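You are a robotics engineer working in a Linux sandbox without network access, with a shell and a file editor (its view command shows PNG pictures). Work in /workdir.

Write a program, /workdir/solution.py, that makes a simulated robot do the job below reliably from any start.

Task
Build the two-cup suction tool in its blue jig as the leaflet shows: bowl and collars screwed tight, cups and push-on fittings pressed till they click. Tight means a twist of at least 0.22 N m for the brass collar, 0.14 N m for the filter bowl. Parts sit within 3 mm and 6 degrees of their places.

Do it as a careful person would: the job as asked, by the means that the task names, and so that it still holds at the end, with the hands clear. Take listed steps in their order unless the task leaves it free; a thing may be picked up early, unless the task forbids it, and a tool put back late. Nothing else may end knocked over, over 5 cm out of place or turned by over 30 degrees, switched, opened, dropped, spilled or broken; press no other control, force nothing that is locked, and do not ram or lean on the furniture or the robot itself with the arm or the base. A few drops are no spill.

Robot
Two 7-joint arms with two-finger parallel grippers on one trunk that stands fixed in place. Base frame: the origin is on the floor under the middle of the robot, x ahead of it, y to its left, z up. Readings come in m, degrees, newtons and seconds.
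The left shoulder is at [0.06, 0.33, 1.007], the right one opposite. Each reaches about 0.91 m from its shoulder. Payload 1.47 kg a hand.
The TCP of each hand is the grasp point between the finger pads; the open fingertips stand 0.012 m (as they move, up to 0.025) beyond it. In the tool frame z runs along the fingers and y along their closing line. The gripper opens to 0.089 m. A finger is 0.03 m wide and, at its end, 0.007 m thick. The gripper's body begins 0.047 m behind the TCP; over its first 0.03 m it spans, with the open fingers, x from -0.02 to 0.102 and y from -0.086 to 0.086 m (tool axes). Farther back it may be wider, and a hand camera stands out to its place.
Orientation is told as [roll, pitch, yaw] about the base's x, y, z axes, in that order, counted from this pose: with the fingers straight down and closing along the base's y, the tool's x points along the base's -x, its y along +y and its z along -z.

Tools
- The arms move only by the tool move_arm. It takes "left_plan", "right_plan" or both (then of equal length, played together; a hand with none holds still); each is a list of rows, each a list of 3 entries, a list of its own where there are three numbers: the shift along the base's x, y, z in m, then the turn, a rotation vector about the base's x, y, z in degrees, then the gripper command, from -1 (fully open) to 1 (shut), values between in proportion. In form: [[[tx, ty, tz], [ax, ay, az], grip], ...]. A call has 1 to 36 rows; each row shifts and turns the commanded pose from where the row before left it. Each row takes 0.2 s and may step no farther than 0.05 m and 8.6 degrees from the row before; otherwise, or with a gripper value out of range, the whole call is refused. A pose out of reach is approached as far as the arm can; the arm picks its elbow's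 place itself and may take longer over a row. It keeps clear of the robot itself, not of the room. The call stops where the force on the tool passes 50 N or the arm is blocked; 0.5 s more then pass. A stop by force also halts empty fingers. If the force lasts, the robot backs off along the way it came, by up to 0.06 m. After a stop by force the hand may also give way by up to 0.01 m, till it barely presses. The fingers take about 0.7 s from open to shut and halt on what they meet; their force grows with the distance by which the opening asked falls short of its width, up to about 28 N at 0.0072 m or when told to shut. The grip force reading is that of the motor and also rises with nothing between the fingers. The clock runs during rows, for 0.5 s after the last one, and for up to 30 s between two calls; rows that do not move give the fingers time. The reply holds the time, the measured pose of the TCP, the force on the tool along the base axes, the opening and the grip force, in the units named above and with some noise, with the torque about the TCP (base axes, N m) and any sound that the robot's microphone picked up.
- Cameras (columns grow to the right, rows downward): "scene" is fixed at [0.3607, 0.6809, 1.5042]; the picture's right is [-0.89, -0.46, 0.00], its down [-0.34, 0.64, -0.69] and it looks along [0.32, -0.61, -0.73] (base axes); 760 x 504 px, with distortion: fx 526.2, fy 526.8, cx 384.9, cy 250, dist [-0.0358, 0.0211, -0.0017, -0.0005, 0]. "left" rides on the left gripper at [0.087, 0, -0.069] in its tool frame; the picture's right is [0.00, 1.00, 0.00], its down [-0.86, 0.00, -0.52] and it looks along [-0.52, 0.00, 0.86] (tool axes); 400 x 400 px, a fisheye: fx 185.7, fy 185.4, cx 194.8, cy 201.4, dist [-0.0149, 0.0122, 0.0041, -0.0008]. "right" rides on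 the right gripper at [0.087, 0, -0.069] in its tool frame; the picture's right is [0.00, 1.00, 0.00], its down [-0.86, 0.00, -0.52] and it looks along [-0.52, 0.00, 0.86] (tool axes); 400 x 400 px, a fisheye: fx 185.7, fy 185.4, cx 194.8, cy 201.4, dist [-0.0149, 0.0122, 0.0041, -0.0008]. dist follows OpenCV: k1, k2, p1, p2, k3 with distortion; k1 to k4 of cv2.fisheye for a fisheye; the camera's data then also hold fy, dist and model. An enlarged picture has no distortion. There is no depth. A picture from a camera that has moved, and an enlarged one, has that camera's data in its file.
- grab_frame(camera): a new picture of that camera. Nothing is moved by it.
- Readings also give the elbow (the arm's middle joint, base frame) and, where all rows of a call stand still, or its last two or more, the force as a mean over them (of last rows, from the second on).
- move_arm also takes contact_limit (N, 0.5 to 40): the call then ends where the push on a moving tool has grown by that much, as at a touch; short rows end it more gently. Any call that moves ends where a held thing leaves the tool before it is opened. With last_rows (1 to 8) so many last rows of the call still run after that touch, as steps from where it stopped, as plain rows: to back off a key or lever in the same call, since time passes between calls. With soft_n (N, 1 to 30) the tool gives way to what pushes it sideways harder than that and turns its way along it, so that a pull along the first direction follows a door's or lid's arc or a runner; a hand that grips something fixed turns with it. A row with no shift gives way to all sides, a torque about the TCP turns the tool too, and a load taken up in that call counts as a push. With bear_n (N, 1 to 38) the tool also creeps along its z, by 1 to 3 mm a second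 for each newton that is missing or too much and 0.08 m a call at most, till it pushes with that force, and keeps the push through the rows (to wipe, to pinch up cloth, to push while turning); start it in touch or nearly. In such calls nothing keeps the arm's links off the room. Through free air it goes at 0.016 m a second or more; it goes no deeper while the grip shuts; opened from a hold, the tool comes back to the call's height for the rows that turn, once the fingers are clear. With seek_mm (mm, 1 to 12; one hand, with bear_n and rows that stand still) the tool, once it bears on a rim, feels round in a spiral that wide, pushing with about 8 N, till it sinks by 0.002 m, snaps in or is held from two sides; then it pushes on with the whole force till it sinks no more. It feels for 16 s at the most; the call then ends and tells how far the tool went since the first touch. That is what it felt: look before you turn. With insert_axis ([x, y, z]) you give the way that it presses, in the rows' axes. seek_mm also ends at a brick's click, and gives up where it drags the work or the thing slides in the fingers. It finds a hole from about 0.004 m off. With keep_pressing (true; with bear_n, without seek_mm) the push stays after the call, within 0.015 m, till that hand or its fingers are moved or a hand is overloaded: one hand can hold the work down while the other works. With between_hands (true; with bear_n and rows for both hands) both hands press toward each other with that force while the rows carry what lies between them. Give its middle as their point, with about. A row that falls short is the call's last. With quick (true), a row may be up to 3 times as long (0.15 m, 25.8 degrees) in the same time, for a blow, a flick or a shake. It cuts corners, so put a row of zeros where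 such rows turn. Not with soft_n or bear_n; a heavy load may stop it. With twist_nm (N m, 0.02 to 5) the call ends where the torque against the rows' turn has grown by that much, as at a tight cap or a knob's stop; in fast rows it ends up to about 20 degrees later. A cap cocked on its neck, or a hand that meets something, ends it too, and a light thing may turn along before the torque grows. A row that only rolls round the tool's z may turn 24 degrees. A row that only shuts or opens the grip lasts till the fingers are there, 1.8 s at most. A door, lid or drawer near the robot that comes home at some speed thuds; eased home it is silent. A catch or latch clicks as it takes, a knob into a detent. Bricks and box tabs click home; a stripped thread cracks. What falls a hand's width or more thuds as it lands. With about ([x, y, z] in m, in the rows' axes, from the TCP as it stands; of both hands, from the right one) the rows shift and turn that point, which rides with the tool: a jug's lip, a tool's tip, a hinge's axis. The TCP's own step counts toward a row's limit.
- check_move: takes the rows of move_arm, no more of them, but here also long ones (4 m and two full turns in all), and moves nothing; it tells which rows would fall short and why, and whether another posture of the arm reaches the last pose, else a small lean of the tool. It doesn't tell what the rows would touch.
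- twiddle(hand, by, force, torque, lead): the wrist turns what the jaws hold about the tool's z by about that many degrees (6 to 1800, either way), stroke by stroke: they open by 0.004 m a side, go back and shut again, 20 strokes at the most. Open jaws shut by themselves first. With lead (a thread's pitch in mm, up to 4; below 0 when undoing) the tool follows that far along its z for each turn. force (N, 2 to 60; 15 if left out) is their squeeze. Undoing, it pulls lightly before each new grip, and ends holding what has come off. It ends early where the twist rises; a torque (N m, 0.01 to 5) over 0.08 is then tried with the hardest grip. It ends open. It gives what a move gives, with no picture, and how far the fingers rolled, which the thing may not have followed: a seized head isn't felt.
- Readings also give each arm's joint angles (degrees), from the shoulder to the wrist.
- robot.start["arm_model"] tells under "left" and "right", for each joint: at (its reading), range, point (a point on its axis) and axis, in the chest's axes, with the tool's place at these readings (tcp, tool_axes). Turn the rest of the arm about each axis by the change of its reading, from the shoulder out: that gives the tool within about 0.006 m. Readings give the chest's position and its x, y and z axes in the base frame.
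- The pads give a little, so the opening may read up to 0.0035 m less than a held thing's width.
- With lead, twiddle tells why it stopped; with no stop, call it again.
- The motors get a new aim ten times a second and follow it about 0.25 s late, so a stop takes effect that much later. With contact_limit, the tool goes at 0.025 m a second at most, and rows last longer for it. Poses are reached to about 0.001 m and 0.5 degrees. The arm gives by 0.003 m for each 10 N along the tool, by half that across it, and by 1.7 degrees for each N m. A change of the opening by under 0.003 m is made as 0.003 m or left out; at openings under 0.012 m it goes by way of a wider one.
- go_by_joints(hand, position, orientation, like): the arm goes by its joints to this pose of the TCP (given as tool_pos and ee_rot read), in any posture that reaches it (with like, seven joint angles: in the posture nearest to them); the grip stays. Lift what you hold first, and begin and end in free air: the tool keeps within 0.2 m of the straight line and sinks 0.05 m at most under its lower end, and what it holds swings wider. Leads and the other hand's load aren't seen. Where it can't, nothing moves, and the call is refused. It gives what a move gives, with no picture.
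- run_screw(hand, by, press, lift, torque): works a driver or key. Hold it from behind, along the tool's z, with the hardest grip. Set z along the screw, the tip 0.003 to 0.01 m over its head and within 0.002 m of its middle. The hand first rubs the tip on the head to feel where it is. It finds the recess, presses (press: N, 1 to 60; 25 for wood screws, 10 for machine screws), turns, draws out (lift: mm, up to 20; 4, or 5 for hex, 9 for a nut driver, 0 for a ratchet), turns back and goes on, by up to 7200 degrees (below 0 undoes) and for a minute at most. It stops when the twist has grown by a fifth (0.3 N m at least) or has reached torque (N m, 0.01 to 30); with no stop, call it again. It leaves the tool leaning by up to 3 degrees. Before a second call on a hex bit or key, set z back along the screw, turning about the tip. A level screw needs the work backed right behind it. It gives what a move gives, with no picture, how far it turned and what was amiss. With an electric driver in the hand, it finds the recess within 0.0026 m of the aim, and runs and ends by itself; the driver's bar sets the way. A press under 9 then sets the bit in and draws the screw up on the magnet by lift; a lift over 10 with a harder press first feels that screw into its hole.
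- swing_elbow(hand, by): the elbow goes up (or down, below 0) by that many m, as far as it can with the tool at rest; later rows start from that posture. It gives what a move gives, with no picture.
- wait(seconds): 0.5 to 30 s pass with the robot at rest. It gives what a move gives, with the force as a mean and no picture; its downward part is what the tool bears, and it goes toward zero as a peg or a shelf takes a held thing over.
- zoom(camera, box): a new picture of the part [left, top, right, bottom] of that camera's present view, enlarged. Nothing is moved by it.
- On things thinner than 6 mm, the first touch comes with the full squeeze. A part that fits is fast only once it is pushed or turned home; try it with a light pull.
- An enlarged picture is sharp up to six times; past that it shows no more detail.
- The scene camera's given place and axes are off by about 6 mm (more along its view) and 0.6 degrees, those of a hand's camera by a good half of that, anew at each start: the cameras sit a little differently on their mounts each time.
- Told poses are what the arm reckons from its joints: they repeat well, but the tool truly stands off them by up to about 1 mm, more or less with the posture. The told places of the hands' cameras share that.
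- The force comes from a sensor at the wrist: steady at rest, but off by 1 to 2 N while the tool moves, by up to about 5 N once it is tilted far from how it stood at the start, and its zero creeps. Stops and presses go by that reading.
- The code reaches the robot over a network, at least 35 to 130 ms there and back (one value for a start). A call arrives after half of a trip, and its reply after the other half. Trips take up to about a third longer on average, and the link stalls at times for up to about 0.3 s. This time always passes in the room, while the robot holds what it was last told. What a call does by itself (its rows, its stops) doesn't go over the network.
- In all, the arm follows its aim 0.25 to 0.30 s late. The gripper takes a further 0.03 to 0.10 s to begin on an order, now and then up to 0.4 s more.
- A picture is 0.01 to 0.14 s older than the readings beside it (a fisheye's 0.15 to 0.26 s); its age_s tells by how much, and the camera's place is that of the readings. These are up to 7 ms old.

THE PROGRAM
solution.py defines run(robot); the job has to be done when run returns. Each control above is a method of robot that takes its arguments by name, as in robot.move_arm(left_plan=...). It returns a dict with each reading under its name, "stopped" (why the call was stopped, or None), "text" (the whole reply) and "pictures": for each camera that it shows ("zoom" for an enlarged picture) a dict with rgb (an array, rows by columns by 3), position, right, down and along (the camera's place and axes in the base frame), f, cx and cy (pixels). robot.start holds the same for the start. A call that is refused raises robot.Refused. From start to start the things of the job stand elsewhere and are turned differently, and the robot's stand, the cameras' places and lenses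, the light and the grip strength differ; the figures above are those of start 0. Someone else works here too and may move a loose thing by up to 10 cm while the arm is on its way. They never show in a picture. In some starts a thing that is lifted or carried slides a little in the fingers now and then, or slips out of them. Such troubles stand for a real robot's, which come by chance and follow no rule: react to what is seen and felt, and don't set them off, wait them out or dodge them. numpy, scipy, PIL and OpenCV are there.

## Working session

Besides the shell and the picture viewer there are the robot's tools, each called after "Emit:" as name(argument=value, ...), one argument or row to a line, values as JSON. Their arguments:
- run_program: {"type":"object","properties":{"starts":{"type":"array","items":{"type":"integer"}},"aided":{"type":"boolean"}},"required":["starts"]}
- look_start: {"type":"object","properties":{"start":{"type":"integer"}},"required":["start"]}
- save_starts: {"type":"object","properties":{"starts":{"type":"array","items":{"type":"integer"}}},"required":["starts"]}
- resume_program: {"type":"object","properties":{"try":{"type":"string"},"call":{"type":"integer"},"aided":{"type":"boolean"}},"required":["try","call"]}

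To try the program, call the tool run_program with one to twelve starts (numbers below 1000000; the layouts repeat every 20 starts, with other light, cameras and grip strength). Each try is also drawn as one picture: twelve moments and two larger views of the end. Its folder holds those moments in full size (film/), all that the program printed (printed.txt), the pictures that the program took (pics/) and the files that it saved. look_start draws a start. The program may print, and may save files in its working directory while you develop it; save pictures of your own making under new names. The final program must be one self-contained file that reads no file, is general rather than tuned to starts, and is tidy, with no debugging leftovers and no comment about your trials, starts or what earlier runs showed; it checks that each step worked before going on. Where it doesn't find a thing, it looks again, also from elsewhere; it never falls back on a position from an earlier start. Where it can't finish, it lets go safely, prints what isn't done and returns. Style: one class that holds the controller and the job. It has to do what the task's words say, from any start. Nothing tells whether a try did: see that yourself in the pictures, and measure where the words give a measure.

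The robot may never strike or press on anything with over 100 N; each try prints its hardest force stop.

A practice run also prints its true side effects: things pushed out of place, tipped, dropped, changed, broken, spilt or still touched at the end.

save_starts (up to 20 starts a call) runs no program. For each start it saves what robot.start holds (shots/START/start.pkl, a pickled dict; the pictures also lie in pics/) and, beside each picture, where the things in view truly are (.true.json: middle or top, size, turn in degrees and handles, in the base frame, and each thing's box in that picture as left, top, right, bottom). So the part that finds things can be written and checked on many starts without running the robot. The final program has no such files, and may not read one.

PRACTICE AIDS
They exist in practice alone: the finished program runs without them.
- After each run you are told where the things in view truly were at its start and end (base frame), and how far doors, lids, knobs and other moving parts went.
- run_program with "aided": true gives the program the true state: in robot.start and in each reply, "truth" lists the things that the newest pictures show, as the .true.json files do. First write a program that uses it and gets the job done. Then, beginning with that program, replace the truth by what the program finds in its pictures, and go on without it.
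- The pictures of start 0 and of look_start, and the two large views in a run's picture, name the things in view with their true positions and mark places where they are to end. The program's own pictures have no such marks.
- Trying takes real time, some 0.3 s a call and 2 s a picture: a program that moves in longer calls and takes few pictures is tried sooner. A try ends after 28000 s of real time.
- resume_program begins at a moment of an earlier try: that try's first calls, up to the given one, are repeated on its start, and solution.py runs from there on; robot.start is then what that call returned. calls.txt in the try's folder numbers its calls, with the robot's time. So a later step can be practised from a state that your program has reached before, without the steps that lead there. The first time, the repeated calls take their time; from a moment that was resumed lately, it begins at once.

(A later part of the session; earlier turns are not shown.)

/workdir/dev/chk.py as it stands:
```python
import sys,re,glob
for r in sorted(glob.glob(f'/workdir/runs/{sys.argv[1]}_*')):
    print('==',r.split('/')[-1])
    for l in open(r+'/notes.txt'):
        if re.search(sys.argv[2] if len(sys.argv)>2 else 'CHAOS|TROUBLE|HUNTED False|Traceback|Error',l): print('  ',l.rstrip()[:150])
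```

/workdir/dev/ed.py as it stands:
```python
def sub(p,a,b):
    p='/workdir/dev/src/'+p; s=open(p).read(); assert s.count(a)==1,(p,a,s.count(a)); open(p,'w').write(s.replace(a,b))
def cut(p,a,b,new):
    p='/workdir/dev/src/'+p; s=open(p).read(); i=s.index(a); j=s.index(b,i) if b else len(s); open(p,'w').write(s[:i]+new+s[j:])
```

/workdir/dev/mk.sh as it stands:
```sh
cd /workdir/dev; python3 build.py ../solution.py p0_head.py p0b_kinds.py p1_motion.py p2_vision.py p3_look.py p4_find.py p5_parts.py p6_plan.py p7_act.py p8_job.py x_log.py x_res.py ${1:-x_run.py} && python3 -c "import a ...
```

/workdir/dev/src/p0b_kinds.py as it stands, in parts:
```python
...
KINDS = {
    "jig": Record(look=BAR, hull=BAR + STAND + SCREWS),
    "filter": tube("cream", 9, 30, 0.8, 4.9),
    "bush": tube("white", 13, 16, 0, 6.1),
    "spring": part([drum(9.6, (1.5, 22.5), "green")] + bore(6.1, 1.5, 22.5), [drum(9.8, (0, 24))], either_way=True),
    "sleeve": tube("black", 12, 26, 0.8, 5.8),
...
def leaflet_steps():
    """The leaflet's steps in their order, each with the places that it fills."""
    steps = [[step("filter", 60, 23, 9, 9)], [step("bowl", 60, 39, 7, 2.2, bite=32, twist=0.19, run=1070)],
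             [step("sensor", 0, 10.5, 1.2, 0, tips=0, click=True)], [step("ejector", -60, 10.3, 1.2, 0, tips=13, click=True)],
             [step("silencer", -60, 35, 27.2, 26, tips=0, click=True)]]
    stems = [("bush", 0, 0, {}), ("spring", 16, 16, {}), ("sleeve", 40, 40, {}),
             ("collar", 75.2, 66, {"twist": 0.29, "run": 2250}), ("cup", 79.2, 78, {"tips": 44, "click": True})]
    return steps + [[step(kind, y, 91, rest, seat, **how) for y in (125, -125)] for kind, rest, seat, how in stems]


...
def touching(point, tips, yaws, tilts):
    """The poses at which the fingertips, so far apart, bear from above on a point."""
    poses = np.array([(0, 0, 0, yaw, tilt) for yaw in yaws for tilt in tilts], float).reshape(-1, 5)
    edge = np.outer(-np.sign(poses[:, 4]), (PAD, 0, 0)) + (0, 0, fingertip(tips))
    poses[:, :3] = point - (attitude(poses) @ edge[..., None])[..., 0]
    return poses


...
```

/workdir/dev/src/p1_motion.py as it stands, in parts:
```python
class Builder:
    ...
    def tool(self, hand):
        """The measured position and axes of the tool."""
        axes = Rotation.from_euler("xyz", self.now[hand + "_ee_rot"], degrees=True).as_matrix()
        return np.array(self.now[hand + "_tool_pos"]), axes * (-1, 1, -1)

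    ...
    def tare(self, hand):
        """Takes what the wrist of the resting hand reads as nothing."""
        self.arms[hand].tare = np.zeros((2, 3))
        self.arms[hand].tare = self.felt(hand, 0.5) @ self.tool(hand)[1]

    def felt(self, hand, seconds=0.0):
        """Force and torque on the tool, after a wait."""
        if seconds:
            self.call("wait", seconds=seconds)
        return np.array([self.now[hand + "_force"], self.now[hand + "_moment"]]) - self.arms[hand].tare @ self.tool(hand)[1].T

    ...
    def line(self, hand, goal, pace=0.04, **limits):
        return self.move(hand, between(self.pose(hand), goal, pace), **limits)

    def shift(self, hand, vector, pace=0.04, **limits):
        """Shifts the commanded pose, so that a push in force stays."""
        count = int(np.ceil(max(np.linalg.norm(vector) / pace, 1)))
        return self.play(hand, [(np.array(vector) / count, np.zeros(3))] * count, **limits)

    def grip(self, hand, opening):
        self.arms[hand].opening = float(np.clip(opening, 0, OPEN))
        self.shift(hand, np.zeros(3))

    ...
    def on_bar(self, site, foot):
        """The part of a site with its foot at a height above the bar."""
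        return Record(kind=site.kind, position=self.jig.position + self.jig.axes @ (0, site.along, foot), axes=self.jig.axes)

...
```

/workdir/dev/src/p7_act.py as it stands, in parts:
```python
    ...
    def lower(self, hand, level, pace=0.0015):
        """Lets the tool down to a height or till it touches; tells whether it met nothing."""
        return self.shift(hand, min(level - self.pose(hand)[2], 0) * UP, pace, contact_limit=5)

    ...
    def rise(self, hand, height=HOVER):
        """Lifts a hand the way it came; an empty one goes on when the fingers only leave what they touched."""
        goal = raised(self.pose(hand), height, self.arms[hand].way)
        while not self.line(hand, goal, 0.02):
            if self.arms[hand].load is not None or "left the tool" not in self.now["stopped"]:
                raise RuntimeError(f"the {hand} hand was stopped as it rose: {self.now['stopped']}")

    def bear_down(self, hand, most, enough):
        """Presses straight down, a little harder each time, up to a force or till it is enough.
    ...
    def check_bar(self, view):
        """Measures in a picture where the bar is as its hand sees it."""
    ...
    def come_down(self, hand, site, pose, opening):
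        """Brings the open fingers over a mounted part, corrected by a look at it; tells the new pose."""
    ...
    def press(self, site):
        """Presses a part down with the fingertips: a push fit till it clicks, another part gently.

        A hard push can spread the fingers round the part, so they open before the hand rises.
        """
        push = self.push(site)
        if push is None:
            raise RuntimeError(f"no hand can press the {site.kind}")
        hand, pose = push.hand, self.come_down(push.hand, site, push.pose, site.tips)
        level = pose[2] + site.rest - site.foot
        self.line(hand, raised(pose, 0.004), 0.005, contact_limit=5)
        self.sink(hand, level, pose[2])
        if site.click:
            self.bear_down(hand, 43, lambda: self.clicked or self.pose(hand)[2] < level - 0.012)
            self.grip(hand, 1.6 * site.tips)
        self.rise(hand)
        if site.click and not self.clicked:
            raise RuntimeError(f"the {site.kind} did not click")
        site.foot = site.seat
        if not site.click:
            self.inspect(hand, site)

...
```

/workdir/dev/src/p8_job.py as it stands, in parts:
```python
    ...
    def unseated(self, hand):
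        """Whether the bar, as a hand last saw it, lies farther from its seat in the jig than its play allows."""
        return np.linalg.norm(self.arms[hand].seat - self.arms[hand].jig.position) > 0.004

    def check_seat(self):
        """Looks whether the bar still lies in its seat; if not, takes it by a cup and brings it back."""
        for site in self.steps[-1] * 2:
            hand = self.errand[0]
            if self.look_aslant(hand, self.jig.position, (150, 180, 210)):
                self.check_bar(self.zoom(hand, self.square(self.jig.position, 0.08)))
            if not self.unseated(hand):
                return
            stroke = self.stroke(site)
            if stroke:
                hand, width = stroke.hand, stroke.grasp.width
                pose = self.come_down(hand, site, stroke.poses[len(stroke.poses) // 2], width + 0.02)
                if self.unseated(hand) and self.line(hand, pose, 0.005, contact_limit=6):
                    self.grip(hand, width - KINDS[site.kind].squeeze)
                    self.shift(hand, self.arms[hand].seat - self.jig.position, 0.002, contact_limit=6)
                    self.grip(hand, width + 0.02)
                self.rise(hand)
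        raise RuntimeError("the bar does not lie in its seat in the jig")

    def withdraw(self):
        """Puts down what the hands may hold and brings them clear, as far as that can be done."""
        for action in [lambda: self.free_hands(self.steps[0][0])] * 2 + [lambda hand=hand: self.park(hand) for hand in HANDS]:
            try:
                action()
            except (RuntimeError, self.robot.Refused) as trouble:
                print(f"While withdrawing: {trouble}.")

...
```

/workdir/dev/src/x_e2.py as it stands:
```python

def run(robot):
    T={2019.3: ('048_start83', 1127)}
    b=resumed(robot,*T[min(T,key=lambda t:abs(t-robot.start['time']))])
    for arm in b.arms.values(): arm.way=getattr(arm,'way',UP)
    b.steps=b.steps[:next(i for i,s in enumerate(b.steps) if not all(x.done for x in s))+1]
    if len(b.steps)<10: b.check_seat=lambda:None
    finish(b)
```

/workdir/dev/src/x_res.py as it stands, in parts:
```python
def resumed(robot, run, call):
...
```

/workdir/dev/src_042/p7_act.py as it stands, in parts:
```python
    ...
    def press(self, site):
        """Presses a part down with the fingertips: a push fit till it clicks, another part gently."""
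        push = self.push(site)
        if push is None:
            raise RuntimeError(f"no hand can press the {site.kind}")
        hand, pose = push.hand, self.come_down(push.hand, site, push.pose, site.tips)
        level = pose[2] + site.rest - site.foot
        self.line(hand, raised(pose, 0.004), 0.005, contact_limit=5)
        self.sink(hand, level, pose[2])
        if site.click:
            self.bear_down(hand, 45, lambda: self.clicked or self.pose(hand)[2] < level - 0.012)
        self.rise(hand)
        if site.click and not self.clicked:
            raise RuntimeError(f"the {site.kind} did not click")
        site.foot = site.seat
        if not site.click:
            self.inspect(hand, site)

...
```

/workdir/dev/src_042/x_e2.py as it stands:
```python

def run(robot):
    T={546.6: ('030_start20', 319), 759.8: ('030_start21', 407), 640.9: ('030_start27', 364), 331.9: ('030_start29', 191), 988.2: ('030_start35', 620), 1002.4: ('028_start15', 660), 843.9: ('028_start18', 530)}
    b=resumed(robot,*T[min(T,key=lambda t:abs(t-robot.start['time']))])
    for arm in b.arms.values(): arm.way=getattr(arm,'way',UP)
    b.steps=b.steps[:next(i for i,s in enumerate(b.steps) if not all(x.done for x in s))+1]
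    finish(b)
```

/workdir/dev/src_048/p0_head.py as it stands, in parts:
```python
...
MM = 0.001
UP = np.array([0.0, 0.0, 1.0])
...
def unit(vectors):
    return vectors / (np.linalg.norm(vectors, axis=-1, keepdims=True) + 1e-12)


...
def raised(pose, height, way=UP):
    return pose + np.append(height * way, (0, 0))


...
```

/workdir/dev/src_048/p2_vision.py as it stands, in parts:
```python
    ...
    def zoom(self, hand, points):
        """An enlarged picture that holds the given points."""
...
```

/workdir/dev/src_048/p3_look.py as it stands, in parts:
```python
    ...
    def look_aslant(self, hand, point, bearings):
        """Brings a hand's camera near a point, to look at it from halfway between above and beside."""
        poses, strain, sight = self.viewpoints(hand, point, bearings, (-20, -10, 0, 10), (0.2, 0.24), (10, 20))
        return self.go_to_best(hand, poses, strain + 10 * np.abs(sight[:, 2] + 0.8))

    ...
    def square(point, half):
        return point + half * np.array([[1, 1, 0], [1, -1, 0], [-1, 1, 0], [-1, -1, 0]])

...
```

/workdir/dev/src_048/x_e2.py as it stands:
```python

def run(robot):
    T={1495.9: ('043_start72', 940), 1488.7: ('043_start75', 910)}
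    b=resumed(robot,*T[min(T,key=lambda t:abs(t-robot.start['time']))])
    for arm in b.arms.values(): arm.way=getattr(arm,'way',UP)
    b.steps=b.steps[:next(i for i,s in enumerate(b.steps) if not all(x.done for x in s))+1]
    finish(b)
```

```bash
cd /workdir/dev; python3 - <<'EOF'
from ed import *
cut('p8_job.py','    def check_seat(self):','    def withdraw','''    def reseat(self, site):
        """Takes the tool by a mounted part and draws it toward its seat in the jig."""
        stroke = self.stroke(site)
        if stroke is None:
            return
        hand, width = stroke.hand, stroke.grasp.width
        pose = self.come_down(hand, site, stroke.poses[len(stroke.poses) // 2], width + 0.02)
        miss = self.arms[hand].seat - self.jig.position
        if self.unseated(hand) and self.line(hand, pose, 0.005, contact_limit=6):
            self.grip(hand, width - KINDS[site.kind].squeeze)
            for _ in range(15):
                if (pose[:3] + miss - self.tool(hand)[0]) @ miss > 0 and self.felt(hand)[0] @ unit(miss) > -11:
                    self.shift(hand, 0.002 * unit(miss))
            self.grip(hand, width + 0.02)
        self.rise(hand)

    def check_seat(self):
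        """Looks whether the bar still lies in its seat, and brings it back if not."""
        for site in [*self.steps[-1], *self.steps[-1], None]:
            hand = self.errand[0]
            if self.look_aslant(hand, self.jig.position, (150, 180, 210)):
                self.check_bar(self.zoom(hand, self.square(self.jig.position, 0.08)))
            if not self.unseated(hand):
                return
            if site is None:
                raise RuntimeError("the bar does not lie in its seat in the jig")
            self.reseat(site)

''')
EOF
sh mk.sh x_e2.py; grep -n "" ../runs/053_start83/notes.txt | grep "^[0-9]*:11[5-8]" | cut -c1-150 | tail -32
```

```text
2274 ../solution.py
9:1151 2056 sink True 0.103 [-1.099 -0.097  3.498]
10:1154 2059 inspect cup 0.551 1.914
11:1154 2059 advance cup 0
12:1158 2062 bar 897 [-0.363  0.877  0.507  0.     0.     0.   ] 0.582
13:1158 2062 barerr [-0.5  2.8]
14:1162 2069 sink False 2.558 [-0.301  0.003  0.897]
15:1163 2070 bear [-0.7  0.3 -0.3] [-0.103 -0.496  2.496]
16:1164 2070 bear [-0.2  0.2 -0.5] [-2.203  0.105  5.795]
17:1165 2071 bear [-0.3  0.1 -0.6] [-1.305 -0.193  7.892]
18:1166 2072 bear [-0.5  0.3 -1.6] [-0.909  0.811  8.489]
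19:1167 2074 bear [-0.7  0.4 -1.7] [-0.414  0.71  11.19 ]
20:1168 2074 STOP stopped in row 1 (left hand): the held thing left the tool; the commanded pose is now the measured one
21:1169 2077 bear [ 0.1 -0.1 -0.2] [-1.207  0.603  3.298]
22:1170 2078 bear [-0.3 -0.3 -0.5] [-0.209 -0.495  4.796]
23:1171 2079 bear [-1.4  0.3 -2.7] [ 0.09  -0.298  4.799]
24:1172 2080 bear [-0.6  0.  -3.9] [-0.31   0.501  6.   ]
25:1173 2080 bear [-0.2  0.2 -5.4] [0.19  0.202 6.699]
26:1174 2081 bear [ 0.1  0.  -5.9] [-0.411  0.503  8.198]
27:1175 2082 bear [ 0.1 -0.1 -6.4] [-1.512  0.503 10.598]
28:1176 2083 bear [-0.1  0.4 -7.2] [-0.115  0.209 11.491]
29:1177 2084 bear [ -0.1   1.8 -10.4] [3.285 2.608 5.493]
30:1178 2085 bear [  0.2   2.5 -15. ] [2.484 1.903 4.399]
31:1181 2088 TROUBLE the cup did not click
32:1182 2088 inspect cup 0.201 1.043
33:1185 2093 bar 941 [-0.72  -1.537  0.322  0.     0.     0.   ] 0.521
34:1185 2093 barerr [-0.2  4.3]
35:1185 2093 inspect cup 0.686 1.368
36:1185 2093 advance cup 0
37:1189 2097 bar 769 [ 0.257 -0.337  0.594  0.     0.     0.   ] 0.753
38:1189 2097 barerr [0.  3.9]
```

Emit:
resume_program(
  try="runs/048_start83",
  call=1127,
  aided=true,
)

```text
start 83: the program ran to its end; ended at 2121 s after 85 calls; force stops 0; side effects: none; picture: runs/055_start83/film.png
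truly, at the start (base frame, m): guide bush middle [0.576, 0.466, 0.748], turned -135.0 degrees; stem spring middle [0.492, -0.004, 0.752], turned 158.0 degrees; stem sleeve middle [0.456, 0.081, 0.753], turned 1.0 degrees; guide bush middle [0.555, -0.028, 0.748], turned -85.0 degrees; stem spring middle [0.645, -0.215, 0.752], turned -120.0 degrees; stem sleeve middle [0.544, 0.058, 0.753], turned -10.0 degrees; filter element middle [0.664, 0.563, 0.755], turned -77.0 degrees; brass collar middle [0.548, 0.124, 0.746], turned 49.0 degrees; bellows cup middle [0.708, 0.389, 0.752], turned -82.0 degrees; brass collar middle [0.579, -0.365, 0.746], turned -175.0 degrees; bellows cup middle [0.469, -0.1, 0.752], turned -21.0 degrees; filter bowl middle [0.585, -0.165, 0.757], turned -148.0 degrees; vacuum sensor middle [0.428, 0.266, 0.752], turned -111.0 degrees; vacuum ejector middle [0.652, -0.153, 0.753], turned -108.0 degrees; bronze silencer middle [0.64, -0.262, 0.749], turned -82.0 degrees; tool bar middle [0.63, 0.09, 0.825], turned -90.0 degrees
truly, at the end (base frame, m): guide bush middle [0.63, 0.216, 0.814], turned -135.0 degrees; stem spring middle [0.631, 0.215, 0.834], turned 157.0 degrees; stem sleeve middle [0.63, 0.216, 0.859], turned 1.0 degrees; guide bush middle [0.63, -0.034, 0.814], turned -84.0 degrees; stem spring middle [0.63, -0.035, 0.834], turned -102.0 degrees; stem sleeve middle [0.63, -0.034, 0.859], turned -10.0 degrees; filter element middle [0.631, 0.151, 0.83], turned -77.0 degrees; brass collar middle [0.63, 0.215, 0.878], turned 57.0 degrees; bellows cup middle [0.63, 0.215, 0.897], turned -84.0 degrees; brass collar middle [0.63, -0.035, 0.878], turned 172.0 degrees; bellows cup middle [0.63, -0.035, 0.897], turned -17.0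 degrees; filter bowl middle [0.63, 0.15, 0.83], turned 174.0 degrees; vacuum sensor middle [0.63, 0.09, 0.824], turned -57.0 degrees; vacuum ejector middle [0.63, 0.03, 0.824], turned 90.0 degrees; bronze silencer middle [0.63, 0.03, 0.846], turned 88.0 degrees
The suction tool is built.
```

```bash
cd /workdir; grep -n "tips" dev/src_019/*.py dev/e*.py | cut -c1-200 | head; python3 dev/chk.py 043 "did not click" | grep -c click;  python3 dev/chk.py 048 "did not click|blocked" | grep -v == | cut -c1-80
```

```text
dev/src_019/p0_head.py:107:    """How far the fingertips stand beyond the TCP at an opening."""
dev/src_019/p0b_kinds.py:60:def step(kind, along, entry, rest, seat, tips=None, twist=None, run=None):
dev/src_019/p0b_kinds.py:63:    A push fit is pressed with the fingertips so far apart; a thread runs for about so many
dev/src_019/p0b_kinds.py:67:                  tips=None if tips is None else tips * MM, twist=twist, run=run, foot=None, done=False)
dev/src_019/p0b_kinds.py:73:             [step("sensor", 0, 10.5, 1.2, 0, tips=0)], [step("ejector", -60, 10.3, 1.2, 0, tips=13)],
dev/src_019/p0b_kinds.py:74:             [step("silencer", -60, 35, 27.2, 26, tips=0)]]
dev/src_019/p0b_kinds.py:76:             ("collar", 75.2, 66, {"twist": 0.29, "run": 2250}), ("cup", 79.2, 78, {"tips": 44})]
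dev/src_019/p6_plan.py:73:        slides = site.tips is None and site.twist is None and site.entry - site.rest > 0.03
dev/src_019/p6_plan.py:182:        """The hand and the pose with which the fingertips bear on a part's top, or None."""
dev/src_019/p6_plan.py:187:            edge = np.outer(-np.sign(poses[:, 4]), (PAD, 0, 0)) + (0, 0, fingertip(site.tips))
2
   1125 2014 STOP stopped in row 5 (right hand): the arm was blocked; the comman
   421 641 STOP stopped in row 3 (right hand): the arm was blocked; the commande
   914 1496 STOP stopped in row 5 (left hand): the arm was blocked; the commande
   973 1565 STOP stopped in row 5 (right hand): the arm was blocked; the command
   975 1570 TROUBLE the cup did not click
   947 1530 STOP stopped in row 6 (right hand): the arm was blocked; the command
```

```bash
cd /workdir/dev; grep -h -B22 "did not click" ../runs/048_start9*/notes.txt ../runs/048_start8*/notes.txt | cut -c1-100 | tail -12; cat > src/x_e1.py <<'EOF'

def run(robot):
    b = resumed(robot, '048_start83', 1102); h = 'right'
    b.arms[h].opening = 0.044; site = b.steps[-1][1]; b.arms[h].yaw = 210
    top = b.on_bar(site, site.rest).position + 0.024 * UP
    for tips, tilt in ((0.044, 0), (0.032, 0), (0.02, 0), (0.0, 0), (0.0, 10), (0.02, 10)):
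        pose = touching(top, tips, [210], [tilt])[0]
        b.grip(h, tips); b.line(h, raised(pose, 0.01)); b.tare(h)
        b.lower(h, pose[2] - 0.02, 0.001)
        print(tips, tilt, round((b.pose(h)[2] - pose[2]) / MM, 1), b.felt(h, 0.5)[0], b.width(h), b.now['right_finger_force'])
        b.rise(h, 0.03)
    b.grip(h, 0); pose = touching(top, 0, [210], [0])[0]; b.line(h, raised(pose, 0.01)); b.tare(h); b.lower(h, pose[2] - 0.02, 0.001)
    b.note = print; b.clicked = False
    b.bear_down(h, 43, lambda: b.clicked); print(b.clicked, b.now['stopped']); b.rise(h); print(b.now['stopped'])
EOF
sh mk.sh x_e1.py
```

```text
964 1558 bear [-0.3  2.  -3.5] [-0.102  3.098 13.702]
965 1559 bear [-0.2  2.  -3.6] [-1.102  2.598 16.002]
966 1560 bear [-0.2  1.9 -3.6] [-1.102  3.398 17.902]
967 1561 bear [-0.4  1.7 -3.7] [ 0.697  4.297 19.003]
968 1562 bear [-0.6  2.  -3.9] [-0.304  3.797 21.502]
969 1563 bear [-0.5  1.9 -4.1] [-2.803  3.097 23.903]
970 1564 bear [-0.6  2.  -4.2] [-1.404  3.897 25.803]
971 1565 bear [-0.6  2.  -4.2] [ 0.196  3.996 26.703]
972 1565 bear [-0.7  2.2 -4.3] [-0.504  3.496 28.903]
973 1565 STOP stopped in row 5 (right hand): the arm was blocked; the commanded pose is now the meas
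974 1568 STOP stopped in row 2 (right hand): the held thing left the tool; the commanded pose is now
975 1570 TROUBLE the cup did not click
2280 ../solution.py
```

Emit:
resume_program(
  try="runs/048_start83",
  call=1102,
  aided=true,
)

```text
start 83: the program ran to its end; ended at 2073 s after 56 calls; force stops 0; side effects: none; picture: runs/056_start83/film.png
truly, at the start (base frame, m): guide bush middle [0.576, 0.466, 0.748], turned -135.0 degrees; stem spring middle [0.492, -0.004, 0.752], turned 158.0 degrees; stem sleeve middle [0.456, 0.081, 0.753], turned 1.0 degrees; guide bush middle [0.555, -0.028, 0.748], turned -85.0 degrees; stem spring middle [0.645, -0.215, 0.752], turned -120.0 degrees; stem sleeve middle [0.544, 0.058, 0.753], turned -10.0 degrees; filter element middle [0.664, 0.563, 0.755], turned -77.0 degrees; brass collar middle [0.548, 0.124, 0.746], turned 49.0 degrees; bellows cup middle [0.708, 0.389, 0.752], turned -82.0 degrees; brass collar middle [0.579, -0.365, 0.746], turned -175.0 degrees; bellows cup middle [0.469, -0.1, 0.752], turned -21.0 degrees; filter bowl middle [0.585, -0.165, 0.757], turned -148.0 degrees; vacuum sensor middle [0.428, 0.266, 0.752], turned -111.0 degrees; vacuum ejector middle [0.652, -0.153, 0.753], turned -108.0 degrees; bronze silencer middle [0.64, -0.262, 0.749], turned -82.0 degrees; tool bar middle [0.63, 0.09, 0.825], turned -90.0 degrees
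truly, at the end (base frame, m): guide bush middle [0.63, 0.215, 0.814], turned -135.0 degrees; stem spring middle [0.631, 0.215, 0.834], turned 157.0 degrees; stem sleeve middle [0.63, 0.215, 0.859], turned 0.0 degrees; guide bush middle [0.63, -0.035, 0.814], turned -84.0 degrees; stem spring middle [0.63, -0.035, 0.834], turned -102.0 degrees; stem sleeve middle [0.63, -0.035, 0.859], turned -10.0 degrees; filter element middle [0.63, 0.15, 0.83], turned -78.0 degrees; brass collar middle [0.63, 0.215, 0.878], turned 57.0 degrees; bellows cup middle [0.708, 0.389, 0.752], turned -82.0 degrees; brass collar middle [0.63, -0.035, 0.878], turned 172.0 degrees; bellows cup middle [0.63, -0.035, 0.897], turned -17.0 degrees; filter bowl middle [0.63, 0.15, 0.83], turned 174.0 degrees; vacuum sensor middle [0.63, 0.09, 0.824], turned -57.0 degrees; vacuum ejector middle [0.63, 0.03, 0.824], turned 90.0 degrees; bronze silencer middle [0.63, 0.03, 0.846], turned 88.0 degrees; tool bar middle [0.63, 0.09, 0.825], turned -90.0 degrees
0.044 0 1.8 [-0.1  0.2  0.4] 0.044 0.1
0.032 0 1.7 [-0.2   -0.1    0.501] 0.032 0.0
0.02 0 -1.7 [-0.5 -0.   0.5] 0.0192 0.0
0.0 0 -8.4 [-0.099  0.     0.7  ] 0.0 22.4
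0.0 10 -3.3 [0.501 0.701 2.298] 0.0 22.0
0.02 10 -1.5 [0.001 0.    1.696] 0.02 0.5
bear [-0.7  0.1 -0.3] [-0.899  0.499  3.301]
bear [-0.8  0.1 -0.3] [0.5   0.6   5.099]
bear [-0.5  0.  -0.3] [-1.899  0.199  8.2  ]
bear [-0.4  0.2 -0.3] [-1.7   -0.4   10.398]
bear [-0.4  0.1 -0.3] [-0.999  0.6   12.596]
bear [-0.4  0.1 -0.4] [-1.899  0.2   14.796]
bear [-0.5  0.1 -0.4] [-0.998  0.5   16.894]
bear [-0.5  0.1 -0.4] [-0.898  0.4   18.094]
bear [-0.6  0.1 -0.5] [-2.298 -0.4   20.493]
bear [-0.8  0.  -0.7] [-1.598 -0.1   22.39 ]
bear [-0.8  0.  -0.7] [-2.898 -0.9   25.189]
bear [-1.1  0.  -0.7] [-2.797 -0.599 26.587]
bear [-1.2 -0.1 -0.8] [-1.197 -0.498 28.484]
HEARD ['heard: snap']
bear [-1.3 -0.1 -1.6] [-2.397  0.301 30.585]
True None
None
```

```bash
cd /workdir/dev; python3 - <<'EOF'
from ed import *
sub('p0b_kinds.py','{"tips": 44, "click": True}','{"tips": 32, "click": True}')
sub('p7_act.py','''            self.grip(hand, 1.6 * site.tips)
''','')
sub('p7_act.py','''        """Presses a part down with the fingertips: a push fit till it clicks, another part gently.

        A hard push can spread the fingers round the part, so they open before the hand rises.
        """''','''        """Presses a part down with the fingertips: a push fit till it clicks, another part gently."""''')
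EOF
sh mk.sh; cp -r src src_057
```

```text
2265 ../solution.py
```

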